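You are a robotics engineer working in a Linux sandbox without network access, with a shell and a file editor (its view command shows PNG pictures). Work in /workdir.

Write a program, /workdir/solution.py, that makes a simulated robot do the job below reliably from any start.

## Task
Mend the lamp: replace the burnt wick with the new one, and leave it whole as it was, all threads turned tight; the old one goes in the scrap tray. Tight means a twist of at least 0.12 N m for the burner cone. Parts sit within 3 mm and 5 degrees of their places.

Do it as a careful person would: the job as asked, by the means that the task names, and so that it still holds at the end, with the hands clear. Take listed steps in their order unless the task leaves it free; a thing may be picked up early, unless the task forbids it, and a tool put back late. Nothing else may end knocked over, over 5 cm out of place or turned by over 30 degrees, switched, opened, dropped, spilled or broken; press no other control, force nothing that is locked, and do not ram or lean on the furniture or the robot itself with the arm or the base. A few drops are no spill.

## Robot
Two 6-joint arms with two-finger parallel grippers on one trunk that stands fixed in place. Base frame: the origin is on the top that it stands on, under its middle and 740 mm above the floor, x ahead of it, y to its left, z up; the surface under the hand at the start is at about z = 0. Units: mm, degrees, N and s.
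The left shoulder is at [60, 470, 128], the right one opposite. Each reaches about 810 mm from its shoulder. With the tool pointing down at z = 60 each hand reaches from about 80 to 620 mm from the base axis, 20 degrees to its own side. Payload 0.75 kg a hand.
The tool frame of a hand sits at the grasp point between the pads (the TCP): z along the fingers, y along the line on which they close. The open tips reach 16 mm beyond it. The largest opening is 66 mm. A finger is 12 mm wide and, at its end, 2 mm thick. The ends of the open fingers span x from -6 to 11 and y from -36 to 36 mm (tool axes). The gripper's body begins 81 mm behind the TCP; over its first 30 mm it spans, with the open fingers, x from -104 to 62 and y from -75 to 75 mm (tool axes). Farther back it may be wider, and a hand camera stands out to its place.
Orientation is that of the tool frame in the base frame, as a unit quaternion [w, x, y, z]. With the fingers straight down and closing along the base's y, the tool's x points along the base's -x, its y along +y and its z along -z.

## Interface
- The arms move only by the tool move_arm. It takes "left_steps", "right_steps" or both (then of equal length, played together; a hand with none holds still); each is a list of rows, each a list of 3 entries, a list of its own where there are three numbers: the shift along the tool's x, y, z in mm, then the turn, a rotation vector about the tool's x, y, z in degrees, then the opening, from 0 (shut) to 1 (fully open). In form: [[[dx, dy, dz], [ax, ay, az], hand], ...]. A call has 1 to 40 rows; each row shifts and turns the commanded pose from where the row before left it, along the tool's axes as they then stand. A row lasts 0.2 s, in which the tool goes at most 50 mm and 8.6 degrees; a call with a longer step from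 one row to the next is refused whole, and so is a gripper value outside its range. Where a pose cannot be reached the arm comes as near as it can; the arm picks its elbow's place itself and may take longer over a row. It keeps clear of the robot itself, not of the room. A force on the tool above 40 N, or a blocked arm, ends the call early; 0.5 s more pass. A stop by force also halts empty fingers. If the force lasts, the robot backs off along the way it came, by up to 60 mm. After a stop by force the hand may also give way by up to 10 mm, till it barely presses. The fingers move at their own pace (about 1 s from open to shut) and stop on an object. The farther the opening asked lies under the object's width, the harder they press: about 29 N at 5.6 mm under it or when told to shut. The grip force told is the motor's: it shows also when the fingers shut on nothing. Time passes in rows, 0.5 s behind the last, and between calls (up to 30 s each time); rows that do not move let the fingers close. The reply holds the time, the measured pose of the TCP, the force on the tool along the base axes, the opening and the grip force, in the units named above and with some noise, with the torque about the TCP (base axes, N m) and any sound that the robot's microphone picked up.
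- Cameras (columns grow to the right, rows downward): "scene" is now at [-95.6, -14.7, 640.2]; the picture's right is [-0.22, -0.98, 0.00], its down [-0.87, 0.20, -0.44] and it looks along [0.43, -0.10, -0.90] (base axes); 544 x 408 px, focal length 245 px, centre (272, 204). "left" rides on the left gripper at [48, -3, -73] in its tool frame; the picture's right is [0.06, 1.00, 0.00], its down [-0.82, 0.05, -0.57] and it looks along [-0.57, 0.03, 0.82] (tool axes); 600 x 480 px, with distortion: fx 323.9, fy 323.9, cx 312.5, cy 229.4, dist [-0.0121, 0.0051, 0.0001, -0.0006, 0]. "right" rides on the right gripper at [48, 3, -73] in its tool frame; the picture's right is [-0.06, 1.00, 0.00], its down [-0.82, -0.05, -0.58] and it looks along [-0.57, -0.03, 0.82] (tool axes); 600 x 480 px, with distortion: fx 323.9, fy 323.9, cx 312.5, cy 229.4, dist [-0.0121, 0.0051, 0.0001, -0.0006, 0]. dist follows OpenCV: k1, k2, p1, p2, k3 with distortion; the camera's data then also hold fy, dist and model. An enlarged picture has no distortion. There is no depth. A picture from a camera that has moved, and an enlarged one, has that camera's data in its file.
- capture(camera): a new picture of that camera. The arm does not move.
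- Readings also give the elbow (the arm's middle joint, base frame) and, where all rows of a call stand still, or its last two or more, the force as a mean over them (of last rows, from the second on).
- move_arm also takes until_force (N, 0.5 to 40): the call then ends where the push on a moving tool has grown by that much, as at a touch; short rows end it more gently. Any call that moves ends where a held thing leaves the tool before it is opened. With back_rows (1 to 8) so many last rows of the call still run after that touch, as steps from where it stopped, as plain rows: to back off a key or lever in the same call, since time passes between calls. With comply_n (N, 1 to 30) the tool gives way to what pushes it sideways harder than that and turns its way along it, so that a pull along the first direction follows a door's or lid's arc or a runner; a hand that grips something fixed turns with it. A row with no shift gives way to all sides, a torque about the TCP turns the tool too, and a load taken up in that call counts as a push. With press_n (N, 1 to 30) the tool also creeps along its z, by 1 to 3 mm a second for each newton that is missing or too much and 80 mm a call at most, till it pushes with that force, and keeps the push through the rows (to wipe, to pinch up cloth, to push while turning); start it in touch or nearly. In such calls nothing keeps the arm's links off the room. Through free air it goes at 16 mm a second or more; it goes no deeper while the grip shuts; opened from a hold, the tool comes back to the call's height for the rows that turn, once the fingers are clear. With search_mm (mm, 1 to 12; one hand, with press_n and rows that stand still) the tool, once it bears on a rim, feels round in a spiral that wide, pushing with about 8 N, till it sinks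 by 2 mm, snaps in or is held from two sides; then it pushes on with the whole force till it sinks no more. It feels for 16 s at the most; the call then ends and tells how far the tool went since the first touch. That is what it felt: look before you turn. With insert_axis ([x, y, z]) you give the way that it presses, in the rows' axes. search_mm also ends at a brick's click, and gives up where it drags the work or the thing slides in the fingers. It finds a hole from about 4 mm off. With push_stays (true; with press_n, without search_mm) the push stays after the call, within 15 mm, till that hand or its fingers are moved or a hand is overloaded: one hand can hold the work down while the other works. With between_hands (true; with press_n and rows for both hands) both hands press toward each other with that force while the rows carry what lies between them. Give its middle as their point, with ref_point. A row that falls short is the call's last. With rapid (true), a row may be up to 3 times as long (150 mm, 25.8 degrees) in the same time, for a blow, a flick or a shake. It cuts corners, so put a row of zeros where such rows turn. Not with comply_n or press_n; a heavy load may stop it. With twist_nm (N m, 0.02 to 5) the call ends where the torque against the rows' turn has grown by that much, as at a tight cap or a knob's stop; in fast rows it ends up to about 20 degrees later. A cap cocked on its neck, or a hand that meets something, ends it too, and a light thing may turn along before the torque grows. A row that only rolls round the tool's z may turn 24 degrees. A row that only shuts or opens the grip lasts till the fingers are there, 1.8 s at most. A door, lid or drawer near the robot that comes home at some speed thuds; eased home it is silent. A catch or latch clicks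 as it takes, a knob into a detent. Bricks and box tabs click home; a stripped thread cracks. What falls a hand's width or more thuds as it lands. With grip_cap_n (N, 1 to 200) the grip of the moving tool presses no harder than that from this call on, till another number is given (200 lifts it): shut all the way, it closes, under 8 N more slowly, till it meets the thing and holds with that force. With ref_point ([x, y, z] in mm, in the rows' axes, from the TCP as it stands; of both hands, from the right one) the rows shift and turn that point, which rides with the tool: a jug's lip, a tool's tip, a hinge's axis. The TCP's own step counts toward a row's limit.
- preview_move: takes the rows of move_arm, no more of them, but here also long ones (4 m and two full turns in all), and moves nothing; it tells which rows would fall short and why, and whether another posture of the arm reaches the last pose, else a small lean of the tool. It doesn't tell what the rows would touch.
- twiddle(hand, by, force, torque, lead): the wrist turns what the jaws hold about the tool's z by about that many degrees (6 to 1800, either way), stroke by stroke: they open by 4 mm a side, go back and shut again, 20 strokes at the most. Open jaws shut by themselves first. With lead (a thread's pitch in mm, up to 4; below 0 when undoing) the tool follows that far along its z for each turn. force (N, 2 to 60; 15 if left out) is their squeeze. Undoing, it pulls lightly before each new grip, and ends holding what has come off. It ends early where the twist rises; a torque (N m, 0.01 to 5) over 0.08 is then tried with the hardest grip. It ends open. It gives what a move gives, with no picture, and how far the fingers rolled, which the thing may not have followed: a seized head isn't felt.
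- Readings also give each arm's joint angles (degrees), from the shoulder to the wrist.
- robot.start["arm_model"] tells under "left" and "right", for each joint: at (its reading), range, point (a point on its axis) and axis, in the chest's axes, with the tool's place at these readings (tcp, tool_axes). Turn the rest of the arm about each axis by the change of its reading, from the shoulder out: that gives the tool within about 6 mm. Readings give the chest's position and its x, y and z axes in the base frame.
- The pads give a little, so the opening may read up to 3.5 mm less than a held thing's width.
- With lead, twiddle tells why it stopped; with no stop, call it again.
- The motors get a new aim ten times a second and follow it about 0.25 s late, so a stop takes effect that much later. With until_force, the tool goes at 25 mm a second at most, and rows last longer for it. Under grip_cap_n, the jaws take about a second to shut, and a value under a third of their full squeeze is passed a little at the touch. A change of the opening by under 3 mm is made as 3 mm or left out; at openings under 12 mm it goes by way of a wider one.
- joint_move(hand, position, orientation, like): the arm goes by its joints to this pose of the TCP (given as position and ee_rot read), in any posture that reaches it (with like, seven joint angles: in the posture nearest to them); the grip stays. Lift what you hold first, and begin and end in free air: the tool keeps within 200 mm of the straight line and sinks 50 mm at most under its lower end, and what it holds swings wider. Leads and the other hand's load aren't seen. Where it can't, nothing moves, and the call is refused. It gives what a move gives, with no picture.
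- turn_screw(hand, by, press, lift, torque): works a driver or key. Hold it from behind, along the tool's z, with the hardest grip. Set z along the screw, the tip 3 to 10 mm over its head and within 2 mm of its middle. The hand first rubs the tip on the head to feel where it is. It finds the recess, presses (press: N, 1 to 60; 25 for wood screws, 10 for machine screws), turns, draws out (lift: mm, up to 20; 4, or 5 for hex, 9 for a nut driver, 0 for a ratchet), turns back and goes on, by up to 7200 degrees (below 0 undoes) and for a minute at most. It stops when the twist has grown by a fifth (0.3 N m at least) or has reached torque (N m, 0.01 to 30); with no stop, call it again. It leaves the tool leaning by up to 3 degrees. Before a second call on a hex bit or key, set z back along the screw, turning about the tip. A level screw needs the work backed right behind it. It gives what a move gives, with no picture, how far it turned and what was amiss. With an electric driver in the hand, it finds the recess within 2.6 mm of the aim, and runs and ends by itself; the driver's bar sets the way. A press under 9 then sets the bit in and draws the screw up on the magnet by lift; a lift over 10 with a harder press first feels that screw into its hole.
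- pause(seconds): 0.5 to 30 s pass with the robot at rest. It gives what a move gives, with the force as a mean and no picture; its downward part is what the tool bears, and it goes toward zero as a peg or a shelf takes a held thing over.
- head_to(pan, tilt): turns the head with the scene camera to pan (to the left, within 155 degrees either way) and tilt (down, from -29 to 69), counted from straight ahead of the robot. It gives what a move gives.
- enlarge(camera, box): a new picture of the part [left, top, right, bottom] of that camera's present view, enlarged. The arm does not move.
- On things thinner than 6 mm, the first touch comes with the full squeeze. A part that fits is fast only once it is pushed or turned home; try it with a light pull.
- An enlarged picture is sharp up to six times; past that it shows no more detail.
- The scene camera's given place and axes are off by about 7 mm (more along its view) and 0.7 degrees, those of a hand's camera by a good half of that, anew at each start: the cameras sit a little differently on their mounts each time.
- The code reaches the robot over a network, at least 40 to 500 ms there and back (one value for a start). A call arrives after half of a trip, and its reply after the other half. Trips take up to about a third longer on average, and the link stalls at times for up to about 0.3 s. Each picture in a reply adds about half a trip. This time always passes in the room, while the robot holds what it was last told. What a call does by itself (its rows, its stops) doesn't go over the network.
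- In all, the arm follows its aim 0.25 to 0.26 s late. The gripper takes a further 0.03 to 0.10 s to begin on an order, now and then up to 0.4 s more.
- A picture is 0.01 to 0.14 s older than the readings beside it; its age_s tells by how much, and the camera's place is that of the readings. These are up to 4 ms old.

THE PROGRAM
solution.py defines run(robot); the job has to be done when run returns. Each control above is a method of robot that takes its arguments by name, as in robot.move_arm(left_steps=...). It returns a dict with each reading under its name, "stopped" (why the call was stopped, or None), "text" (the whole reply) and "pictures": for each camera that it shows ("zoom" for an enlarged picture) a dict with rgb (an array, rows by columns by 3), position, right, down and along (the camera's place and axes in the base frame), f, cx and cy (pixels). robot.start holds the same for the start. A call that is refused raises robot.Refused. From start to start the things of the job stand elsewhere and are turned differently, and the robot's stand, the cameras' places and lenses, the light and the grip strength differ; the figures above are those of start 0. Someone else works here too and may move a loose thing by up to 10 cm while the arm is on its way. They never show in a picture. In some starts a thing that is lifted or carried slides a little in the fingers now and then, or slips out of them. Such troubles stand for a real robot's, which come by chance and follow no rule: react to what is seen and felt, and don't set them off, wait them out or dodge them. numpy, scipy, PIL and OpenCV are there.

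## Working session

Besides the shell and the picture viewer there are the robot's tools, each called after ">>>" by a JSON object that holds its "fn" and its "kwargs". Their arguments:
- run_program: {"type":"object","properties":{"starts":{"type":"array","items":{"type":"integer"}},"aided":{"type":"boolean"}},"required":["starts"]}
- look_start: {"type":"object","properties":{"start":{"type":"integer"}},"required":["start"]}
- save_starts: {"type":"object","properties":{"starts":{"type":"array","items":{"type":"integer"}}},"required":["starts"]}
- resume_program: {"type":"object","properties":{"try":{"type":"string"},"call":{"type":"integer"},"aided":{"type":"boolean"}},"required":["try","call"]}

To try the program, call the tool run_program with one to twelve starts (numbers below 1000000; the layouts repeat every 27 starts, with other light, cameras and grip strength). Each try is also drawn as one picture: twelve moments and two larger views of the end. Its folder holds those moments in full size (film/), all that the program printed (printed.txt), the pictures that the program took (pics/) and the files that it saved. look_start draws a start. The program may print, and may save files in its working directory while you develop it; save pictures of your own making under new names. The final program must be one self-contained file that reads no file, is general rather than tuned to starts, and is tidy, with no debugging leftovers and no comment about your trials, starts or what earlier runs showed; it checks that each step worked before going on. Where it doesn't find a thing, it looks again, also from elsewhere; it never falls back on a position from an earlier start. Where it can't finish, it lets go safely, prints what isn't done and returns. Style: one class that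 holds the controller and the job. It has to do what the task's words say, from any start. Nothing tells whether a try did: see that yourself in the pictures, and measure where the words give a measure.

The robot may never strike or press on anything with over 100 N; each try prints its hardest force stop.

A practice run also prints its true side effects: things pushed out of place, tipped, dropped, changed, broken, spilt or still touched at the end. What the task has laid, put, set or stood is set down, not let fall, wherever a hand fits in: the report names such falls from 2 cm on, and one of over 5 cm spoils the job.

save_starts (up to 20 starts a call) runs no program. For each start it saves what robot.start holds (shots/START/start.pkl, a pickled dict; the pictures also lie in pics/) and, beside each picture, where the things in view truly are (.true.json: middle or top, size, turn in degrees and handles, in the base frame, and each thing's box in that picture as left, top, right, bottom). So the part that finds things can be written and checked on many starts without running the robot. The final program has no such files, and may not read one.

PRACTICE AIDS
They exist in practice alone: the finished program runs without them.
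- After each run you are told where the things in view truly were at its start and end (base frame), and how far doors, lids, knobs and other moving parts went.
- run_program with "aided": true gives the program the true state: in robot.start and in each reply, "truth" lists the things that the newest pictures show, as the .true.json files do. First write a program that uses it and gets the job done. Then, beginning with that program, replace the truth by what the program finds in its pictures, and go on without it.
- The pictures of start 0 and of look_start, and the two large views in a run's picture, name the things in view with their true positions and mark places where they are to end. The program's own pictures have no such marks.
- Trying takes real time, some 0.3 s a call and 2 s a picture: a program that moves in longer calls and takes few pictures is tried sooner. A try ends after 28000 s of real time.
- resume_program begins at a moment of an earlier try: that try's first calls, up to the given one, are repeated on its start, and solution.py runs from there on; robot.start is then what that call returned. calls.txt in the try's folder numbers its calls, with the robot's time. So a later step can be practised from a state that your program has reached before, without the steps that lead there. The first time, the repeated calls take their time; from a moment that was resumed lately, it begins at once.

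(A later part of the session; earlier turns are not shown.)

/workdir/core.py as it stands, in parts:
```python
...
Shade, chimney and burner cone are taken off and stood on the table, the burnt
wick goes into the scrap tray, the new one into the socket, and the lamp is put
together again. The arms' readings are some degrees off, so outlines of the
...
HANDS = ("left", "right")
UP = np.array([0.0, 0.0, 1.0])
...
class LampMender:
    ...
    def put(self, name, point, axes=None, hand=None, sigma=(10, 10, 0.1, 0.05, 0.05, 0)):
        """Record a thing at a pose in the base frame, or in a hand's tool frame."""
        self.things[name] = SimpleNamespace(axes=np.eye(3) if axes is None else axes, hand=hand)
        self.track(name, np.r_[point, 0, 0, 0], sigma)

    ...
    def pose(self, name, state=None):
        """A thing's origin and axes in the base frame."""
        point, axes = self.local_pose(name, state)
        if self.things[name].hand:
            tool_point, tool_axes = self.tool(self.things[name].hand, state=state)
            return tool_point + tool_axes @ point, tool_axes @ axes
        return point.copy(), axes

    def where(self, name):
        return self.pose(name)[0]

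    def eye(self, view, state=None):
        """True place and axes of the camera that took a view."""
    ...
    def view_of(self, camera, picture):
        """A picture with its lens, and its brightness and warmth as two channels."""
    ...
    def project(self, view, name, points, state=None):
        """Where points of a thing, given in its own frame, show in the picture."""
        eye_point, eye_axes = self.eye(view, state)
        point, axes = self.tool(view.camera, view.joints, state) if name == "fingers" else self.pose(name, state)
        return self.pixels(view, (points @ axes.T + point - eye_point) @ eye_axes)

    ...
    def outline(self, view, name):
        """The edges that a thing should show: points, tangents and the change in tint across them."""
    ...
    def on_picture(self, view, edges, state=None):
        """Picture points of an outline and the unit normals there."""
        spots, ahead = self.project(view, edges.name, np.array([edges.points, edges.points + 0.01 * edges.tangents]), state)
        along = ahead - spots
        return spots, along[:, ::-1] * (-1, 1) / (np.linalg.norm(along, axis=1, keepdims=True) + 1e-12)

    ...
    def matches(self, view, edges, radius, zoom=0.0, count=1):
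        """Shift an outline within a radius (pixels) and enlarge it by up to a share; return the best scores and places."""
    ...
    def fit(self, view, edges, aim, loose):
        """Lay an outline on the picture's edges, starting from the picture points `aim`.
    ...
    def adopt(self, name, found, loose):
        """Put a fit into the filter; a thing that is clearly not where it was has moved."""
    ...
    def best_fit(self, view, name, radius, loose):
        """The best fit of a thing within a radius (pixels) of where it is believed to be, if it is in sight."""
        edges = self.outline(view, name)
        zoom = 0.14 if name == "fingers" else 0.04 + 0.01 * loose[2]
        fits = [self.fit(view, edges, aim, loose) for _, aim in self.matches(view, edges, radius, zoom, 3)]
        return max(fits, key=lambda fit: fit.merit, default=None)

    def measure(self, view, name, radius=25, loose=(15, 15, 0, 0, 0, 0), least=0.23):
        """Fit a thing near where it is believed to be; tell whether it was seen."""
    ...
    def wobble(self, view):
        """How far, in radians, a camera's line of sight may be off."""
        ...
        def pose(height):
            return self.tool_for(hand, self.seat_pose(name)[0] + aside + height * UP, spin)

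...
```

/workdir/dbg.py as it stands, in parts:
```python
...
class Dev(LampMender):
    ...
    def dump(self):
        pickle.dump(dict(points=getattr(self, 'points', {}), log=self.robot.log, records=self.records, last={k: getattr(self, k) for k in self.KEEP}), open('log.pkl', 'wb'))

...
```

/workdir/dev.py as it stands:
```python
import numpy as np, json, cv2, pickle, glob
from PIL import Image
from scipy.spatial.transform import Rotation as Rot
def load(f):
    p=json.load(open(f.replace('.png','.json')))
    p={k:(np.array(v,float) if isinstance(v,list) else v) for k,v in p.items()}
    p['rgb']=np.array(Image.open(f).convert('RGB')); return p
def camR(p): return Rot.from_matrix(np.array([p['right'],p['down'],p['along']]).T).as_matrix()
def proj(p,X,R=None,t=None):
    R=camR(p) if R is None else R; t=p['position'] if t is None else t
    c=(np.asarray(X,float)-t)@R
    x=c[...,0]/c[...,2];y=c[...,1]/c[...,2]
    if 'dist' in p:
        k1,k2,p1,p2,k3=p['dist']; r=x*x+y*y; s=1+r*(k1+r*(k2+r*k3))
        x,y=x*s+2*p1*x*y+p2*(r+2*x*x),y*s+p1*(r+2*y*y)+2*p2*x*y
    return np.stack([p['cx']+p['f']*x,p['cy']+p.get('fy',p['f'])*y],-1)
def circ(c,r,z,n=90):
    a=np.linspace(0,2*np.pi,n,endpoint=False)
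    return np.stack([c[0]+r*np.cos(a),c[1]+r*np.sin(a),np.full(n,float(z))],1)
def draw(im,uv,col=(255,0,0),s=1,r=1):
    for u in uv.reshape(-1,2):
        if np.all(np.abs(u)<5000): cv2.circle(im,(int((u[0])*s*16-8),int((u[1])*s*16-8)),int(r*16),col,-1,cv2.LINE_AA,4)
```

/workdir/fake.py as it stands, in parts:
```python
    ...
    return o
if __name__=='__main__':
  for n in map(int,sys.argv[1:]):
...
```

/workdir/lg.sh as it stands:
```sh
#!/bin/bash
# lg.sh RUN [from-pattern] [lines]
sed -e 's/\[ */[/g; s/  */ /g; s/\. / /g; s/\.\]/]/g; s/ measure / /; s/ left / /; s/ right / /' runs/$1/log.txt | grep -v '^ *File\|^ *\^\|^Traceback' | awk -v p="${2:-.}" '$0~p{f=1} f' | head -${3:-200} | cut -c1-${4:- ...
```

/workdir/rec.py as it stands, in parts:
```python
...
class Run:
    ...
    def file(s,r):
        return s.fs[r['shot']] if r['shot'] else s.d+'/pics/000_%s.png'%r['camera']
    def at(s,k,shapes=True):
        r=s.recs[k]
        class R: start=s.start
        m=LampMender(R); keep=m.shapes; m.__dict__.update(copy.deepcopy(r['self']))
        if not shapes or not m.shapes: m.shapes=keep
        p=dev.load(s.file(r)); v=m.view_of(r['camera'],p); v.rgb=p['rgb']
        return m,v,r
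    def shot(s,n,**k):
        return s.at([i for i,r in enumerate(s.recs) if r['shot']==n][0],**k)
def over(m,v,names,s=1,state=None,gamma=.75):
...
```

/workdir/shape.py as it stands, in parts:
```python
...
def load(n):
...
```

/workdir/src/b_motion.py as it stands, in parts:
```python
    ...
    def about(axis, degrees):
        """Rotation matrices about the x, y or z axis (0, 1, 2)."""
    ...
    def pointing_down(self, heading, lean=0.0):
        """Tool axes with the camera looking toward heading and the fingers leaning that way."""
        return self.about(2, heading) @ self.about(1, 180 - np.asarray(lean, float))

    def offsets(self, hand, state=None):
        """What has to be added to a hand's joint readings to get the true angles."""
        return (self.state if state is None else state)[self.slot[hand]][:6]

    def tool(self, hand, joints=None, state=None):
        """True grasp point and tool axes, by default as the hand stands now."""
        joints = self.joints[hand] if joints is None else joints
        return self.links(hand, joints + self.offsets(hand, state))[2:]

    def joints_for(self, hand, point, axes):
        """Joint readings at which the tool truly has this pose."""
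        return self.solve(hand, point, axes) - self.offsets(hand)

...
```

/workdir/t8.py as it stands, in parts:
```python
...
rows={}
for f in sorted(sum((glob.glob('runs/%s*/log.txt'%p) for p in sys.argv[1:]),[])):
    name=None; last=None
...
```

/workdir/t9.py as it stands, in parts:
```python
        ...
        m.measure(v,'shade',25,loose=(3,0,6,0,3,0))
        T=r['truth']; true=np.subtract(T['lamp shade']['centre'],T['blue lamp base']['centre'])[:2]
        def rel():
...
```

```bash
cd /workdir && ./lg.sh 025_start41 "=====" 200 200 | grep 'shot\|search\|=====' | sed -e 's/ t[0-9]* / /' | cut -c1-165 | awk 'NR<14'; echo ...;  ./lg.sh 025_start41 "burnt wick tray" 200 200 | grep 'shot.*tray\|search\|=====' | sed -e 's/ t[0-9]* / /' | cut -c1-165 | head -12; cat > t6.py <<'EOF'
from rec import *
R=Run('025_start41')
ks=[k for k,r in enumerate(R.recs) if r['what']=='measure' and r['args'][0]=='tray' and r['camera']=='left' and r['call']>170]
ims=[]
for k in ks[:2]:
    m,v,r=R.at(k); ims.append(over(m,v,['tray'])[:300])
cv2.imwrite('v.png',np.hstack(ims)[...,::-1])
EOF
python3 t6.py
```

```text
===== c13 shade table
 c17 shot 7 rec 41 lamp NO m0.19 q0.21 s7 [90.2 157 -0.1] d[0 0 0] true [83 153] z0 tilt 0 yaw -85.0
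 search lamp 14s [(np.float64(0.81), [86.0, 150.0, -0.0]), (np.float64(0.61), [77.0, 111.0, -0.0]), (np.float64(0.35), [401.0, 310.0, 0.0]), (np.float64(0.33), [54.0
 c34 shot 8 rec 48 lamp ok m0.47 q0.47 s1 [89.2 156.8 -0 ] d[3.2 6.9 -0 ] true [83 153] z0 tilt 0 yaw -85.0
 c34 shot 9 rec 49 lamp NO m0.45 q0.52 s23 [89.2 156.8 -0 ] d[0 0 0] true [83 153] z0 tilt 0 yaw -85.0
 c34 shot 10 rec 50 lamp NO m0.36 q0.46 s32 [89.2 156.8 -0 ] d[0 0 0] true [83 153] z0 tilt 0 yaw -85.0
 c34 shot 11 rec 51 lamp ok m0.51 q0.52 s1 [90.4 157 -0 ] d[1.2 0.2 -0 ] true [83 153] z0 tilt 0 yaw -85.0
 c34 shot 12 rec 52 lamp ok m0.48 q0.49 s1 [90.8 156.8 -0 ] d[0.3 -0.1 -0 ] true [83 153] z0 tilt 0 yaw -85.0
 c34 shot 13 rec 53 scene lamp ok m0.55 q0.55 s0 [89.8 156.6 -0 ] d[-1 -0.3 -0 ] true [83 153] z0 tilt 0 yaw -85.0
 c38 shot 14 rec 55 lamp ok m0.31 q0.34 s11 [79.9 146.9 -0 ] d[-9.9 -9.6 -0 ] true [83 153] z0 tilt 0 yaw -85.0
 c42 shot 15 rec 57 lamp ok m0.36 q0.37 s2 [80.1 146.4 -0 ] d[0.2 -0.5 0 ] true [83 153] z0 tilt 0 yaw -85.0
 c47 shot 16 rec 59 lamp NO m0.22 q0.22 s2 [80.1 146.4 -0 ] d[0 0 0] true [83 153] z0 tilt 0 yaw -85.0
 c52 shot 17 rec 61 shade ok m0.51 q0.59 s27 [317.4 116 42.2] d[-3.1 0.6 -0.9] inhand [-1.4 0.6 78.4] rot [-0.4 -0.5] true [325 130] z47 tilt 2 yaw -69.0
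...
===== c178 burnt wick tray
 c194 shot 40 rec 98 tray NO m0.12 q0.16 s15 [233.3 -195.1 0 ] d[0 0 0] true [230 -193] z0 tilt 0 yaw -122.0
 search tray 6s [(np.float64(1.08), [240.0, -184.0, 0.0]), (np.float64(1.08), [232.0, -195.0, 0.0]), (np.float64(0.67), [244.0, -172.0, -0.0]), (np.float64(0.53), [9
 c203 shot 41 rec 102 tray ok m0.72 q0.73 s1 [232.5 -197.4 0 ] d[-7.3 -13 0 ] true [230 -193] z0 tilt 0 yaw -122.0
 c203 shot 42 rec 103 tray ok m0.72 q0.73 s3 [231 -194 0] d[-1.5 3.4 0 ] true [230 -193] z0 tilt 0 yaw -122.0
 c203 shot 43 rec 104 scene tray ok m0.45 q0.46 s2 [231.8 -194.2 0 ] d[0.8 -0.2 0 ] true [230 -193] z0 tilt 0 yaw -122.0
 c207 shot 45 rec 108 tray NO m0.08 q0.16 s27 [231.8 -194.2 0 ] d[0 0 0] true [230 -193] z0 tilt 0 yaw -122.0
 search tray 6s [(np.float64(1.11), [233.0, -193.0, 0.0]), (np.float64(0.72), [244.0, -168.0, -0.0]), (np.float64(0.57), [236.0, -216.0, 0.0]), (np.float64(0.53), [2
 c216 shot 46 rec 112 tray ok m0.74 q0.74 s0 [232 -194.5 0 ] d[-0.6 -2 0 ] true [230 -193] z0 tilt 0 yaw -122.0
 c216 shot 47 rec 113 tray ok m0.74 q0.74 s1 [233 -195.2 0 ] d[1 -0.7 0 ] true [230 -193] z0 tilt 0 yaw -122.0
 c216 shot 48 rec 114 scene tray ok m0.46 q0.46 s1 [232.2 -194.3 0 ] d[-0.8 0.9 0 ] true [230 -193] z0 tilt 0 yaw -122.0
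 c220 shot 50 rec 118 tray NO m0.08 q0.18 s35 [232.2 -194.3 0 ] d[0 0 0] true [230 -193] z0 tilt 0 yaw -122.0
```

View /workdir/v.png

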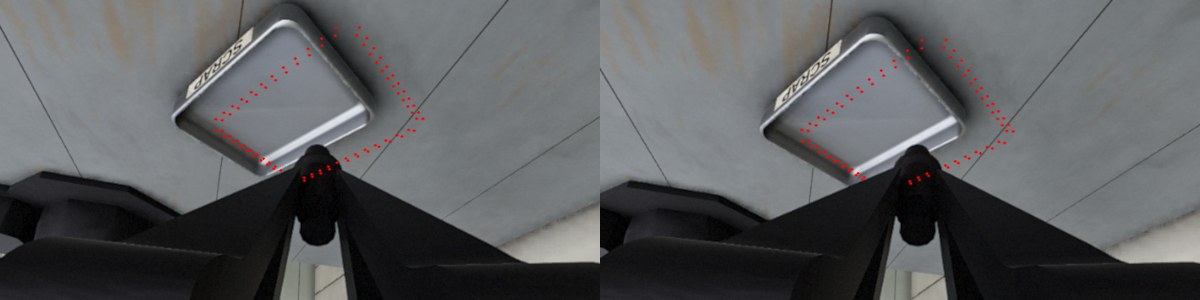

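```bash
cd /workdir && cat > t6.py <<'EOF'
from rec import *
R=Run('025_start41')
ks=[k for k,r in enumerate(R.recs) if r['what']=='measure' and r['args'][0]=='tray' and r['camera']=='left' and r['call']>170]
m,v,r=R.at(ks[1])
e=m.outline(v,'tray'); sp=m.on_picture(v,e)[0]
loose=(15,15,0,0,0,10)
print(len(sp), m.offsets('left'), np.sqrt(np.diag(m.covariance))[m.slot['left']], m.wobble(v)*324)
for sc,aim in m.matches(v,e,60,.04,10):
    f=m.fit(v,e,aim,loose); print('%.2f'%sc,(aim-sp).mean(0),'m%.2f q%.2f s%.0f'%(f.merit,f.quality,f.strain),m.pose('tray',f.state)[0])
m.state[m.slot['tray'][:2]]=(202,-199)
f=m.best_fit(v,'tray',30,loose); print('m%.2f q%.2f s%.0f'%(f.merit,f.quality,f.strain),m.pose('tray',f.state)[0])
a=over(m,v,['tray'],s=4,state=f.state)[:220*4,130*4:400*4]
cv2.imwrite('v.png',a[...,::-1])
EOF
python3 t6.py
```

```text
84 [-3.16  1.67 -1.62  1.89  0.58 -3.35] [0.32 0.32 0.35 0.24 0.27 0.73 0.19 0.26 0.37 0.07 0.08 0.22] 7.019343448119854
0.17 [-22. -30.] m0.07 q0.15 s27 [ 216.32 -197.35    0.01]
0.17 [ -4. -40.] m-0.00 q0.13 s42 [ 225.8  -189.57    0.  ]
0.15 [-14. -36.] m0.02 q0.16 s46 [ 221.47 -197.69    0.  ]
0.15 [-30. -24.] m0.13 q0.19 s21 [ 212.32 -200.76    0.01]
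0.15 [-56.  -2.] m0.21 q0.23 s7 [ 198.41 -204.27    0.02]
0.15 [  4. -46.] m0.01 q0.11 s31 [ 228.45 -179.31    0.01]
0.14 [-48.  -6.] m0.29 q0.31 s7 [ 200.86 -202.4     0.02]
0.13 [-60. -10.] m0.14 q0.18 s12 [ 195.24 -207.27    0.02]
0.13 [-26. -28.] m0.14 q0.18 s13 [ 212.02 -192.25    0.01]
0.12 [-12. -34.] m0.11 q0.17 s22 [ 220.87 -190.14    0.01]
m0.39 q0.40 s2 [ 201.07 -204.12    0.02]
```

View /workdir/v.png

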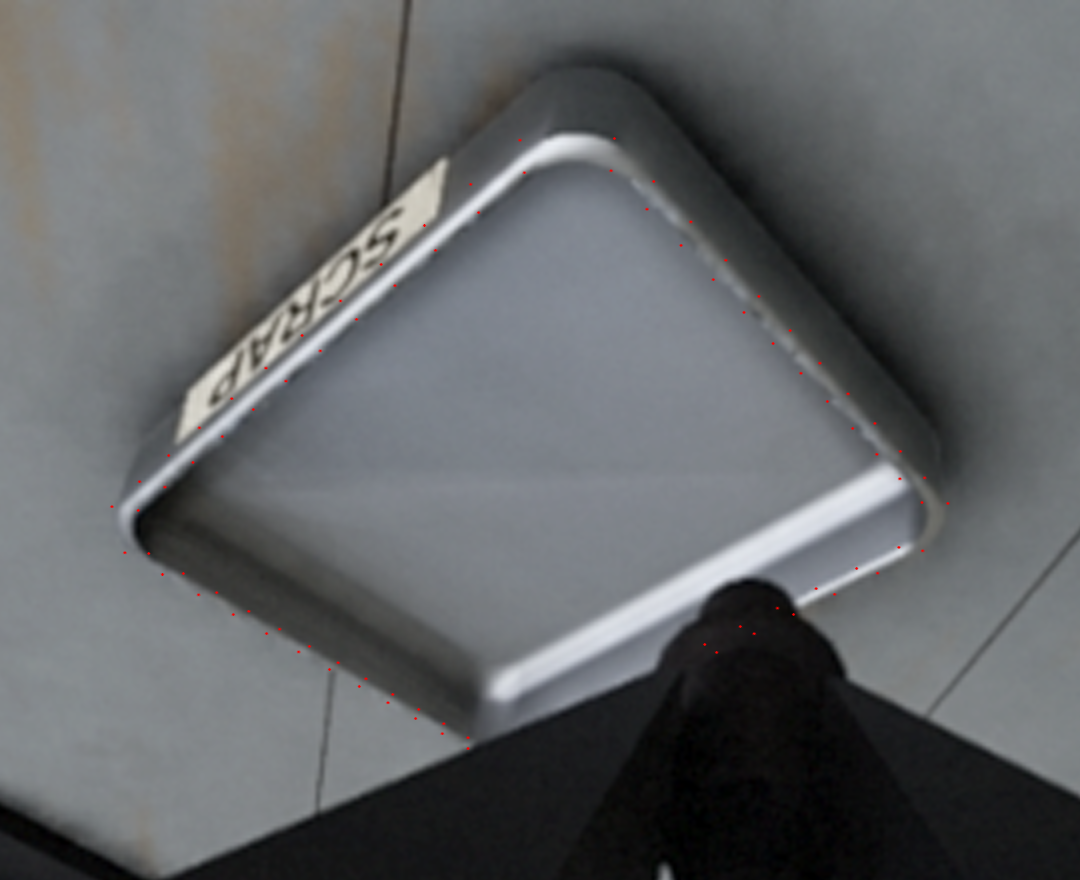

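```bash
cd /workdir && cat > t10.py <<'EOF'
from rec import *
import sys
R=Run(sys.argv[1]); last=None
log={int(l.split('rec ')[1].split()[0]):l for l in open(R.d+'/log.txt') if ' rec ' in l}
for k,r in enumerate(R.recs[:int(sys.argv[2])]):
    if r['what']=='measure':
        s=R.recs[k+1]['self']; l=log[k]
        if 'None' in l: continue
        sl=s['slot']['left']
        print(k,r['shot'],' '.join(l.split('rec ')[1].split()[1:]).replace('measure ','').replace('[ ','[')[:88].ljust(88), s['state'][sl][:6].round(1),np.sqrt(s['covariance'][sl[0],sl[0]]).round(2))
EOF
python3 t10.py 025_start41 62
```

```text
1 0 left fingers ok m0.78 q0.79 s4                                                           [ 0.  0.  0.  0. -0. -0.] 1.0
3 0 right fingers ok m0.84 q0.85 s2                                                          [ 0.  0.  0.  0. -0. -0.] 1.02
10 1 left lamp ok m0.48 q0.50 s7 [85.9 183.2 -0. ] d[8.1 11.5 -0. ] true [83. 153.] z0 tilt 0 [-0.1 -0.  -0.4  4.6  2.3  0.2] 1.03
11 2 left lamp NO m0.43 q0.50 s24 [85.9 183.2 -0. ] d[0. 0. 0.] true [83. 153.] z0 tilt 0 yaw [-0.1 -0.  -0.4  4.6  2.3  0.2] 1.03
12 3 left lamp NO m0.33 q0.40 s26 [85.9 183.2 -0. ] d[0. 0. 0.] true [83. 153.] z0 tilt 0 yaw [-0.1 -0.  -0.4  4.6  2.3  0.2] 1.03
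13 4 right lamp ok m0.46 q0.47 s4 [95.2 176.7 -0. ] d[9.4 -6.5 -0. ] true [83. 153.] z0 tilt  [-0.   0.6 -0.9  4.5  2.2 -1.7] 1.01
14 5 right lamp NO m0.40 q0.42 s9 [95.2 176.7 -0. ] d[0. 0. 0.] true [83. 153.] z0 tilt 0 yaw [-0.   0.6 -0.9  4.5  2.2 -1.7] 1.01
15 6 scene lamp ok m0.47 q0.54 s24 [84.4 170.5 -0. ] d[-10.9 -6.1 -0. ] true [83. 153.] z0 ti [-2.   0.8 -1.4  4.   2.6 -2.2] 0.89
16 1 left leaflet ok m0.52 q0.61 s19 [419.1 450.5 0. ] d[-10.4 13.6 0. ] true [421. 439.] z0  [-1.4  0.9 -1.4  3.   2.2 -1.3] 0.86
17 2 left leaflet NO m0.30 q0.72 s29 [419.1 450.5 0. ] d[0. 0. 0.] true [421. 439.] z0 tilt 0 [-1.4  0.9 -1.4  3.   2.2 -1.3] 0.86
19 4 right leaflet ok m0.61 q0.74 s20 [420.4 448.3 0. ] d[1.2 -2.2 0. ] true [421. 439.] z0 t [-1.7  1.3 -1.9  2.8  2.3 -2. ] 0.8
20 5 right leaflet ok m0.59 q0.75 s1 [420.6 447.1 0. ] d[0.3 -1.2 -0. ] true [421. 439.] z0 t [-1.8  1.4 -1.9  2.8  2.2 -2. ] 0.75
21 6 scene leaflet ok m0.63 q0.64 s3 [419. 447.9 0. ] d[-1.7 0.8 0. ] true [421. 439.] z0 til [-1.9  1.2 -1.9  2.8  2.4 -2.3] 0.73
23 2 left tray NO m0.42 q0.44 s6 [228.5 -190.8 0. ] d[0. 0. 0.] true [230. -193.] z0 tilt 0 y [-1.9  1.2 -1.9  2.8  2.4 -2.3] 0.73
24 3 left tray NO m0.44 q0.44 s0 [228.5 -190.8 0. ] d[0. 0. 0.] true [230. -193.] z0 tilt 0 y [-1.9  1.2 -1.9  2.8  2.4 -2.3] 0.73
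25 4 right tray ok m0.70 q0.71 s2 [229.4 -190.2 0. ] d[0.9 0.6 0. ] true [230. -193.] z0 tilt [-2.1  1.3 -2.   2.7  2.3 -2.5] 0.72
26 5 right tray ok m0.72 q0.72 s2 [229.4 -192.7 0. ] d[-0. -2.5 0. ] true [230. -193.] z0 til [-2.5  1.6 -2.2  2.6  2.3 -2.9] 0.69
27 6 scene tray ok m0.46 q0.47 s3 [229.4 -192.7 0. ] d[-0. 0. 0.] true [230. -193.] z0 tilt 0 [-2.7  1.7 -2.2  2.6  2.2 -3.1] 0.67
28 1 left block ok m0.48 q0.62 s0 [109.5 -80.4 -0. ] d[-0.6 -11. 0. ]                         [-2.8  1.7 -2.2  2.7  2.2 -3.1] 0.67
29 2 left block NO m0.24 q0.30 s2 [109.5 -80.4 -0. ] d[0. 0. 0.]                              [-2.8  1.7 -2.2  2.7  2.2 -3.1] 0.67
30 3 left block ok m0.47 q0.53 s18 [117.7 -78.1 -0. ] d[8.2 2.3 -0. ]                         [-2.2  3.  -2.8  3.2  1.1 -1.7] 0.64
31 4 right block ok m0.48 q0.59 s37 [114.7 -71.5 0.1] d[-3. 6.7 0.1]                          [-3.9  3.2 -2.6  3.5  1.3 -3.2] 0.56
32 5 right block ok m0.63 q0.64 s3 [113.9 -71.9 0.1] d[-0.8 -0.4 0. ]                         [-4.   3.2 -2.7  3.5  1.4 -3.3] 0.55
33 6 scene block ok m0.74 q0.74 s1 [113.9 -71.7 0.1] d[-0. 0.2 -0. ]                          [-4.1  3.2 -2.7  3.5  1.4 -3.4] 0.55
35 2 left new wick ok m0.59 q0.60 s0 [210. 51. -0.] d[-0.9 2.6 -0. ] true [206. 50.] z0 tilt  [-3.9  3.3 -2.8  3.5  1.4 -3.1] 0.54
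36 3 left new wick NO m0.19 q0.23 s13 [210. 51. -0.] d[0. 0. 0.] true [206. 50.] z0 tilt 0 ya [-3.9  3.3 -2.8  3.5  1.4 -3.1] 0.54
37 4 right new wick ok m0.58 q0.59 s2 [210.8 50.3 -0. ] d[0.8 -0.6 -0. ] true [206. 50.] z0 t [-3.6  3.4 -2.9  3.5  1.4 -2.8] 0.52
38 5 right new wick ok m0.58 q0.59 s3 [211.5 50.3 -0.1] d[0.6 -0.1 -0. ] true [206. 50.] z0 t [-3.5  3.4 -2.9  3.5  1.4 -2.7] 0.51
39 6 scene new wick ok m0.55 q0.55 s0 [211.6 50.2 -0.1] d[0.1 -0. -0. ] true [206. 50.] z0 ti [-3.4  3.4 -2.9  3.5  1.4 -2.7] 0.53
41 7 left lamp NO m0.19 q0.21 s7 [90.2 157. -0.1] d[0. 0. 0.] true [83. 153.] z0 tilt 0 yaw - [-3.4  3.4 -2.9  3.5  1.4 -2.7] 0.57
48 8 left lamp ok m0.47 q0.47 s1 [89.2 156.8 -0. ] d[3.2 6.9 -0. ] true [83. 153.] z0 tilt 0  [-3.4  3.4 -3.2  3.6  1.5 -2.7] 0.62
49 9 left lamp NO m0.45 q0.52 s23 [89.2 156.8 -0. ] d[0. 0. 0.] true [83. 153.] z0 tilt 0 yaw [-3.4  3.4 -3.2  3.6  1.5 -2.7] 0.62
50 10 left lamp NO m0.36 q0.46 s32 [89.2 156.8 -0. ] d[0. 0. 0.] true [83. 153.] z0 tilt 0 yaw [-3.4  3.4 -3.2  3.6  1.5 -2.7] 0.62
51 11 right lamp ok m0.51 q0.52 s1 [90.4 157. -0. ] d[1.2 0.2 -0. ] true [83. 153.] z0 tilt 0  [-3.3  3.5 -3.2  3.6  1.5 -2.6] 0.58
52 12 right lamp ok m0.48 q0.49 s1 [90.8 156.8 -0. ] d[0.3 -0.1 -0. ] true [83. 153.] z0 tilt  [-3.3  3.5 -3.2  3.6  1.5 -2.7] 0.57
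53 13 scene lamp ok m0.55 q0.55 s0 [89.8 156.6 -0. ] d[-1. -0.3 -0. ] true [83. 153.] z0 tilt  [-3.4  3.4 -3.2  3.6  1.5 -2.7] 0.53
55 14 left lamp ok m0.31 q0.34 s11 [79.9 146.9 -0. ] d[-9.9 -9.6 -0. ] true [83. 153.] z0 tilt [-3.6  3.4 -3.4  3.9  2.2 -3.2] 0.48
57 15 left lamp ok m0.36 q0.37 s2 [80.1 146.4 -0. ] d[0.2 -0.5 0. ] true [83. 153.] z0 tilt 0  [-3.4  3.4 -3.4  3.8  2.1 -3.1] 0.47
59 16 left lamp NO m0.22 q0.22 s2 [80.1 146.4 -0. ] d[0. 0. 0.] true [83. 153.] z0 tilt 0 yaw  [-3.4  3.4 -3.4  3.8  2.1 -3.1] 0.51
61 17 left shade ok m0.51 q0.59 s27 [317.4 116. 42.2] d[-3.1 0.6 -0.9] inhand [-1.4 0.6 78.4]  [-3.9  3.4 -3.3  4.5  2.2 -3.4] 0.5
```

```bash
cd /workdir && cat > t6.py <<'EOF'
from rec import *
R=Run('025_start41')
ims=[]
for k in (10,11,12):
    m,v,r=R.at(k)
    f=m.best_fit(v,'lamp',r['args'][1][0],(0,)*6); print(r['args'],m.where('lamp'),m.pose('lamp',f.state)[0],m.offsets('left',f.state),f.state[m.slot['left']][6:])
    uv=m.project(v,'lamp',np.array([(0,0,110.)]),f.state)[0]; x,y=np.clip(uv-(90,110),0,(600-180,480-220)).astype(int)
    ims.append(over(m,v,['lamp'],s=3,state=f.state)[3*y:3*y+660,3*x:3*x+540]); print(uv)
cv2.imwrite('v.png',np.hstack(ims)[...,::-1])
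EOF
python3 t6.py; grep -m1 'search lamp' runs/025_start41/log.txt | cut -c1-200; python3 t10.py 024_start14 17 | cut -c1-140
```

```text
('lamp', (np.float64(49.58336509886185),), {'loose': (0, 0, 0, 0, 0, 0), 'least': 0.45}) [ 77.74 171.69  -0.  ] [ 84.41 160.28  -0.  ] [-0.07 -0.05  0.22 -2.62 -0.69  0.11] [ 0.34 -0.15  1.11  0.69  0.04  0.14]
[346.26 193.2 ]
('lamp', (np.float64(19.935495860389416),), {'loose': (0, 0, 0, 0, 0, 0), 'least': 0.45}) [ 85.89 183.18  -0.  ] [ 82.41 183.79  -0.  ] [-0.15 -1.65  0.3   4.47  3.48 -1.77] [ 0.35 -0.33  1.11  0.61  0.03  0.08]
[289.9  197.04]
('lamp', (np.float64(20.02076147424399),), {'loose': (0, 0, 0, 0, 0, 0), 'least': 0.45}) [ 85.89 183.18  -0.  ] [110.82 160.21  -0.01] [-0.48  1.63 -1.16  3.71  1.76 -6.31] [ 0.3  -0.49  1.02  0.56  0.09  0.01]
[311.32 203.52]
     search lamp 86s [(np.float64(0.87), [78.0, 172.0, -0.0]), (np.float64(0.85), [71.0, 145.0, -0.0]), (np.float64(0.85), [71.0, 159.0, 0.0]), (np.float64(0.83), [78.0, 203.0, -0.0])]
1 0 left fingers ok m0.79 q0.82 s9                                                           [-0.  0.  0. -0. -0.  0.] 1.0
3 0 right fingers ok m0.82 q0.83 s4                                                          [-0.  0.  0. -0. -0.  0.] 1.01
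10 1 left lamp ok m0.49 q0.52 s7 [82.1 175.6 -0. ] d[4.2 20.2 -0. ] true [83. 153.] z0 tilt 0 [-0.2 -0.3 -1.3  3.6  2.8  0.6] 1.02
11 2 left lamp ok m0.47 q0.51 s15 [107.2 158.8 -0. ] d[25.1 -16.8 -0. ] true [83. 153.] z0 ti [-0.6  0.9 -1.7  3.4  2.3 -5.5] 1.0
12 3 left lamp NO m0.34 q0.37 s9 [107.2 158.8 -0. ] d[0. 0. 0.] true [83. 153.] z0 tilt 0 yaw [-0.6  0.9 -1.7  3.4  2.3 -5.5] 1.0
13 4 right lamp ok m0.50 q0.50 s2 [108.2 158.7 -0. ] d[0.9 -0.1 -0. ] true [83. 153.] z0 tilt [-0.5  0.9 -1.8  3.4  2.3 -5.5] 0.97
14 5 right lamp ok m0.46 q0.48 s6 [107.7 158. -0. ] d[-0.5 -0.7 -0. ] true [83. 153.] z0 tilt [-0.5  1.  -1.9  3.3  2.4 -5.4] 0.92
15 6 scene lamp ok m0.58 q0.62 s13 [93.9 157.5 -0. ] d[-13.8 -0.5 -0. ] true [83. 153.] z0 ti [-2.6  0.8 -1.8  3.1  2.4 -5.2] 0.74
16 1 left leaflet ok m0.46 q0.47 s1 [431.6 455.6 0. ] d[-7.1 19.3 0. ] true [421. 439.] z0 ti [-2.6  0.8 -1.7  3.1  2.4 -5.2] 0.72
```

View /workdir/v.png

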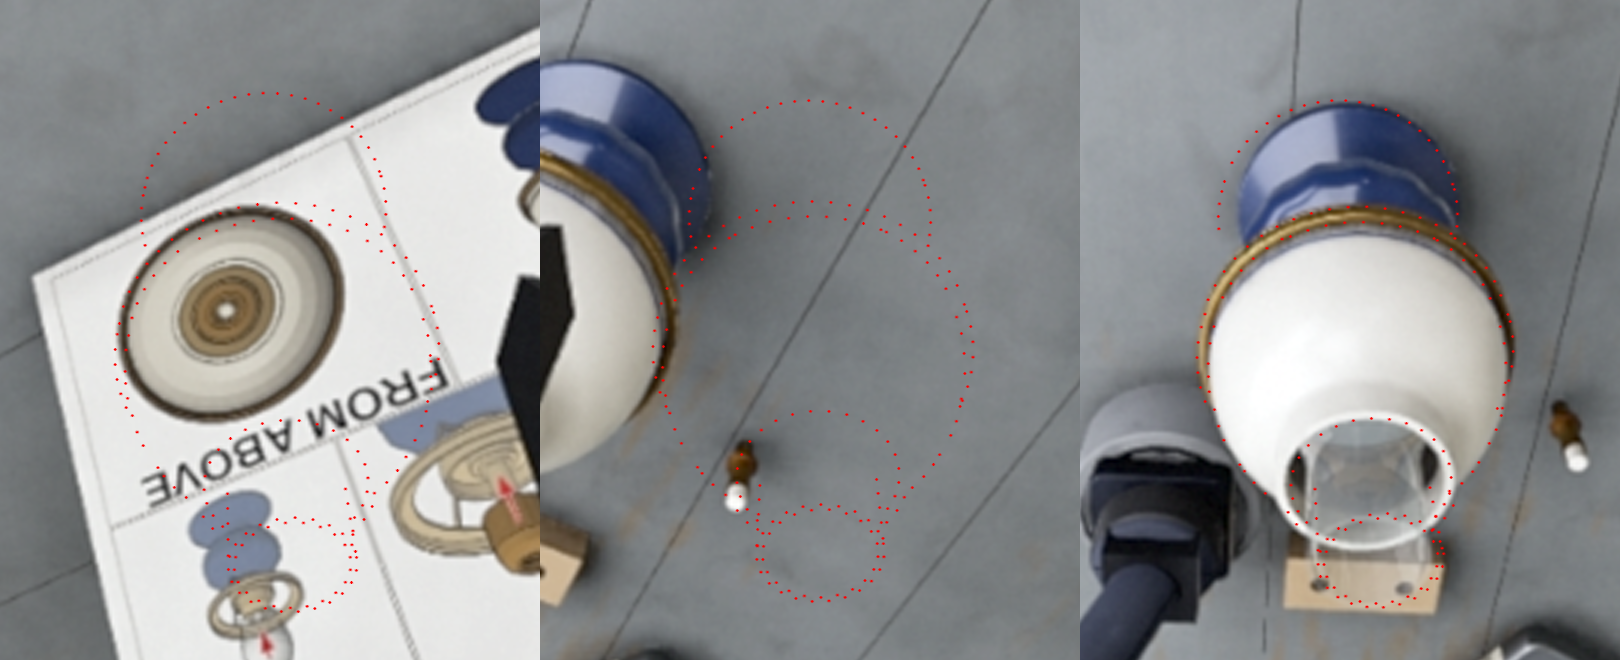

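```bash
cd /workdir && python3 - <<'EOF'
s=open('rec.py').read()
s=s.replace("p=dev.load(s.file(r)); v=m.view_of(r['camera'],p); v.rgb=p['rgb']","""p=dev.load(s.file(r)); v=m.view_of(r['camera'],p); v.rgb=p['rgb']
        r0=[x for x in s.recs if x['shot']==r['shot'] and x['camera']==r['camera']][0]
        if v.camera in HANDS: v.joints=r0['self']['joints'][v.camera]; v.width=r0['self']['reading'][v.camera+'_grip_width']""")
open('rec.py','w').write(s)
EOF
python3 t6.py
```

```text
('lamp', (np.float64(49.58336509886185),), {'loose': (0, 0, 0, 0, 0, 0), 'least': 0.45}) [ 77.74 171.69  -0.  ] [ 82.68 179.5   -0.01] [-0.28 -0.22 -0.82  4.32  2.3   0.89] [ 0.35 -0.26  1.06  0.63  0.05  0.13]
[29.42 70.36]
('lamp', (np.float64(19.935495860389416),), {'loose': (0, 0, 0, 0, 0, 0), 'least': 0.45}) [ 85.89 183.18  -0.  ] [112.11 158.17  -0.01] [-0.97  1.79 -1.81  3.95  2.06 -6.75] [ 0.31 -0.51  1.    0.55  0.09 -0.  ]
[192.9  181.74]
('lamp', (np.float64(20.02076147424399),), {'loose': (0, 0, 0, 0, 0, 0), 'least': 0.45}) [ 85.89 183.18  -0.  ] [112.21 158.66  -0.01] [-0.54  1.84 -1.29  3.65  1.72 -6.63] [ 0.3  -0.51  1.01  0.55  0.1   0.  ]
[311.28 203.41]
```

View /workdir/v.png

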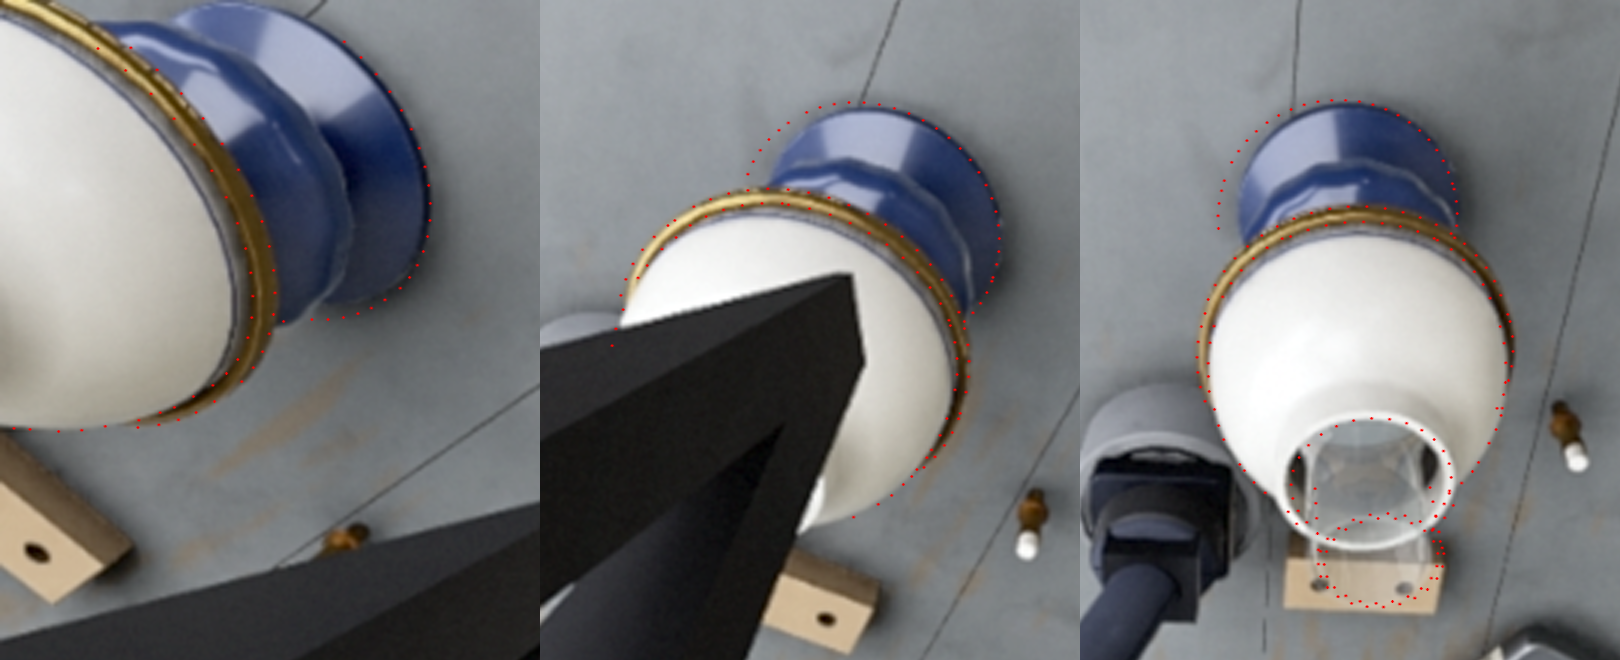

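```bash
cd /workdir && cat > t11.py <<'EOF'
from rec import *
import sys,glob,os
TRUE={'lamp':'blue lamp base','tray':'scrap tray'}
def setup(run):
    R=Run(run)
    snaps=[k for k,r in enumerate(R.recs) if r['what']=='snap' and 1<=r['shot']<=6]
    views=[R.at(k)[1] for k in snaps]
    m=R.at(snaps[-1])[0]
    poses={}
    for k,r in enumerate(R.recs):
        if r['what']=='measure' and r['args'][0] not in poses and r['args'][0]!='fingers' and r['shot']<=6:
            mm=R.at(k)[0]; poses[r['args'][0]]=mm.pose(r['args'][0]); T=r['truth']
    return m,views,poses,T
SIG=(25,25,.1,.05,.05,5)
def rad(m,v): return 6+v.focal[0]*m.wobble(v)
def plain(m,views,name):
    for v in views: m.measure(v,name,rad(m,v),loose=(0,)*6,least=.45)
def greedy(m,views,name,least=.45,key=lambda f,m,v,n:f.merit):
    views=list(views)
    while views:
        fits=[(m.best_fit(v,name,rad(m,v),(0,)*6),v) for v in views]
        fits=[(f,v) for f,v in fits if f]
        if not fits: break
        f,v=max(fits,key=lambda e:key(e[0],m,e[1],name))
        if f.merit<least: break
        m.adopt(name,f,(0,)*6); views=[w for _,w in fits if w is not v]
def central(m,v,name):
    p,A=m.eye(v); d=m.where(name)+50*UP-p; return -(d@A[:,2])/np.linalg.norm(d)
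def centred(m,views,name,least=.45):
    for v in sorted(views,key=lambda v:central(m,v,name)): m.measure(v,name,rad(m,v),loose=(0,)*6,least=least)
def pseudo(m,views,poses,T):
    m=copy.deepcopy(m); P=m.covariance.copy(); n=len(P)
    for rep in range(2):
        m.covariance[:]=0; m.covariance[:n,:n]=P
        for name,(p,A) in poses.items():
            t=T.get(TRUE.get(name,name))
            if t and name!='new wick' or t and not t['tilt']: m.put(name,np.r_[t['centre'][:2],0],m.about(2,t['yaw']),sigma=(.5,.5,.1,.05,.05,.5))
            else: continue
        for name in ('tray','new wick','lamp','leaflet'):
            if name in m.things: greedy(m,views,name,.35)
    return m
def score(m,ps):
    out=[]
    for h in HANDS:
        for name in ('lamp','tray'):
            p=ps.where(name)+150*UP; d=p-m.shoulder[h]; 
            for lean in (0,20,40,60):
                q=ps.joints_for(h,p,m.pointing_down(np.degrees(np.arctan2(d[1],d[0])),lean))
                if np.isfinite(q).all(): break
            out.append(np.linalg.norm((m.tool(h,q)[0]-m.where(name))-(ps.tool(h,q)[0]-ps.where(name))))
    return np.array(out)
if __name__=='__main__':
    for run in sys.argv[2:]:
        run=os.path.basename(run)
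        m0,views,poses,T=setup(run)
        f='cal/%s.pkl'%run
        if not os.path.exists(f): ps=pseudo(m0,views,poses,T); pickle.dump({k:v for k,v in ps.__dict__.items() if k not in('robot','reading')},open(f,'wb'))
        ps=copy.deepcopy(m0); ps.__dict__.update(pickle.load(open(f,'rb')))
        res=[]
        for var in sys.argv[1].split(','):
            m=copy.deepcopy(m0)
            for name,pose in poses.items(): m.put(name,*pose,sigma=SIG); globals()[var](m,views,name)
            res.append(score(m,ps).round())
        print(run,ps.offsets('left').round(1),*res,flush=True)
EOF
mkdir -p cal; export OMP_NUM_THREADS=1; (timeout 570 python3 t11.py plain,greedy,centred runs/024_* > c1.txt 2>&1 & timeout 570 python3 t11.py plain,greedy,centred runs/025_* > c2.txt 2>&1; wait); cat c1.txt c2.txt | sed 's/  */ /g; s/\. / /g; s/\.\]/]/g' | cut -c1-170
```

```text
024_start11 [ 0.8 -0.9 0.7 0.3 -0.1 -2.2] [ 3 nan 47 6] [ 6 nan 20 23] [ 4 nan 19 22]
024_start12 [-0.8 -0.2 0.5 -1.2 -1.4 -3.1] [2 3 3 1] [1 6 3 1] [ 3 14 3 1]
024_start13 [-2.4 0.5 -0.1 1.3 -0.6 -2.6] [ 2 7 26 9] [ 2 7 27 8] [ 4 17 33 10]
024_start14 [ 0.1 0.7 -1 0.9 1.3 -1 ] [10 32 3 4] [ 3 10 5 3] [3 9 2 1]
024_start16 [-1.8 -0.2 0.4 1.3 -1.6 -0.8] [ 9 23 8 4] [21 52 6 3] [ 9 21 8 4]
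024_start17 [-1 -0 -0.2 1.4 -1.1 0.3] [1 6 4 1] [ 4 13 3 1] [1 6 3 1]
024_start18 [-1.1 0.5 -0.4 1.9 -0 -1.7] [1 3 7 3] [ 3 6 10 4] [3 5 7 3]
024_start19 [ 0.1 1.4 -1.6 1.9 3.2 -1 ] [2 8 6 2] [ 4 13 5 2] [1 5 6 2]
024_start21 [-0.5 0.7 -0.4 0 1.1 -3 ] [12 15 4 1] [1 4 1 1] [2 4 2 1]
024_start5 [-0.8 1.7 -1.8 5.3 1.5 -2 ] [ 2 10 14 4] [ 3 16 12 4] [ 3 14 10 3]
024_start6 [-1.9 0 -0.3 -0.3 -1.1 0 ] [14 22 4 2] [15 24 3 2] [15 24 5 3]
024_start9 [-2.2 -0.3 0.2 1.7 -1.7 2.9] [ 8 14 9 3] [ 6 12 10 5] [ 7 13 13 6]
025_start13 [-2 0.5 -0.1 1.2 -0.6 -2.2] [ 3 10 30 10] [ 2 8 28 8] [ 2 9 28 8]
025_start21 [-0.9 0.6 -0.1 0.2 1 -3.4] [10 24 3 2] [2 3 3 2] [2 3 3 2]
025_start22 [-0.1 0.8 -1.3 2.7 0.8 -0.2] [ 2 9 33 16] [ 4 15 33 9] [ 4 9 31 3]
025_start23 [ 2 0.9 -1.1 -1.4 2.7 3.2] [ 3 25 7 29] [3 6 8 3] [ 3 25 7 29]
025_start25 [-1.2 0.8 -0.7 1.9 0.4 1 ] [ 3 11 5 6] [ 4 15 3 7] [1 5 3 7]
025_start26 [ 0.5 1.9 -2.4 -1.5 2.4 -4 ] [6 6 7 4] [4 5 8 4] [ 3 5 10 5]
025_start31 [ 1.6 -0.4 -0.3 1 1.2 2.7] [4 5 3 4] [1 1 4 4] [2 2 5 6]
025_start35 [-0.6 0.2 -0.3 -0.7 -0.3 -1.5] [2 3 5 3] [3 7 6 3] [3 6 5 3]
025_start38 [ 0.5 -0.9 0.5 0.3 -0.1 -2.6] [ 3 nan 11 4] [ 1 nan 11 4] [ 4 nan 14 4]
025_start41 [-0.7 0.5 -0.5 1.5 0.6 -1.6] [17 47 6 2] [ 5 14 2 1] [ 3 11 2 1]
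025_start46 [ 0.1 1.3 -1.7 1.8 3 -0.7] [2 7 8 3] [2 8 5 2] [2 9 5 2]
025_start47 [ 0.4 0.2 -0.2 -1.6 0.1 -3.4] [3 8 3 2] [ 6 10 2 1] [ 7 11 1 1]
```

```bash
cd /workdir && cat > t12.py <<'EOF'
from t11 import *
def run_var(m,views,poses,order,names,reps):
    P=m.covariance.copy(); n=len(P)
    for rep in range(reps):
        ps={k:(m.pose(k) if rep else poses[k]) for k in names if k in poses}
        m.covariance[:]=0; m.covariance[:n,:n]=P
        for name,pose in ps.items(): m.put(name,*pose,sigma=SIG); order(m,views,name)
def low(m,v,n): centred(m,v,n,.35)
def glow(m,v,n): greedy(m,v,n,.35)
ALL=('lamp','leaflet','tray','block','new wick'); MAIN=('lamp','tray','new wick')
V=dict(c1=(centred,ALL,1),c2=(centred,ALL,2),m1=(centred,MAIN,1),m2=(centred,MAIN,2),l1=(low,ALL,1),l2=(low,ALL,2),ml2=(low,MAIN,2),g2=(glow,ALL,2),p1=(plain,ALL,1))
if __name__=='__main__':
  for run in sys.argv[2:]:
    run=os.path.basename(run)
    m0,views,poses,T=setup(run)
    ps=copy.deepcopy(m0); ps.__dict__.update(pickle.load(open('cal/%s.pkl'%run,'rb')))
    res=[]
    for var in sys.argv[1].split(','):
        m=copy.deepcopy(m0); run_var(m,views,poses,*V[var]); res.append(np.nanmax(score(m,ps)).round())
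    print(run,*['%3d'%x for x in res],flush=True)
EOF
export OMP_NUM_THREADS=1; VV=p1,c1,c2,m1,m2,l1,l2,ml2,g2; (timeout 570 python3 t12.py $VV runs/024_* > c1.txt 2>&1 & timeout 570 python3 t12.py $VV runs/025_* > c2.txt 2>&1; wait); echo $VV; cat c1.txt c2.txt | awk '{print; for(i=2;i<=NF;i++) s[i]+=$i; n++} END{printf "mean"; for(i=2;i<=NF;i++) printf " %.1f", s[i]/n; print ""}'
```

```text
p1,c1,c2,m1,m2,l1,l2,ml2,g2
024_start11  47  22  22  19  27  22  22  25  22
024_start12   3  14  13  14  14  12  10  12  10
024_start13  26  33  22  37  22  29  25  20  24
024_start14  32   9  12  17  25  19  15  25  14
024_start16  23  21  22  20  19  28  23  33  31
024_start17   6   6  13  10  24   5  13  19   9
024_start18   7   7   6  12  12   6   4   8   5
024_start19   8   6  12   8  17   5  12  14  13
024_start21  15   4  11   4  10  16  13  17  13
024_start5  14  14  21  15  26  12  19  26  36
024_start6  22  24  25  20  21  24  25  21  23
024_start9  14  13   6  29  32  28  25  36  13
025_start13  30  28  25  35  26  28  26  27  25
025_start21  24   3   9   6   9   7  11  11  11
025_start22  33  31  32  29  32  38  40  41  34
025_start23  29  29  28  38  17  22  14  18   4
025_start25  11   7  12   7   7   8  11  12   6
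025_start26   7  10  10   9   9   7   7   8   7
025_start31   5   6   5   3   9   7   3   3   2
025_start35   5   6   7  13  20   7   9  23   9
025_start38  11  14   9  20   9   9   4   6   5
025_start41  47  11  13  13  21  12  14  19  17
025_start46   8   9  12   8  15   6   9  15  11
025_start47   8  11  16   9  12   8  15  11  11
mean 18.1 14.1 15.1 16.5 18.1 15.2 15.4 18.8 14.8
```

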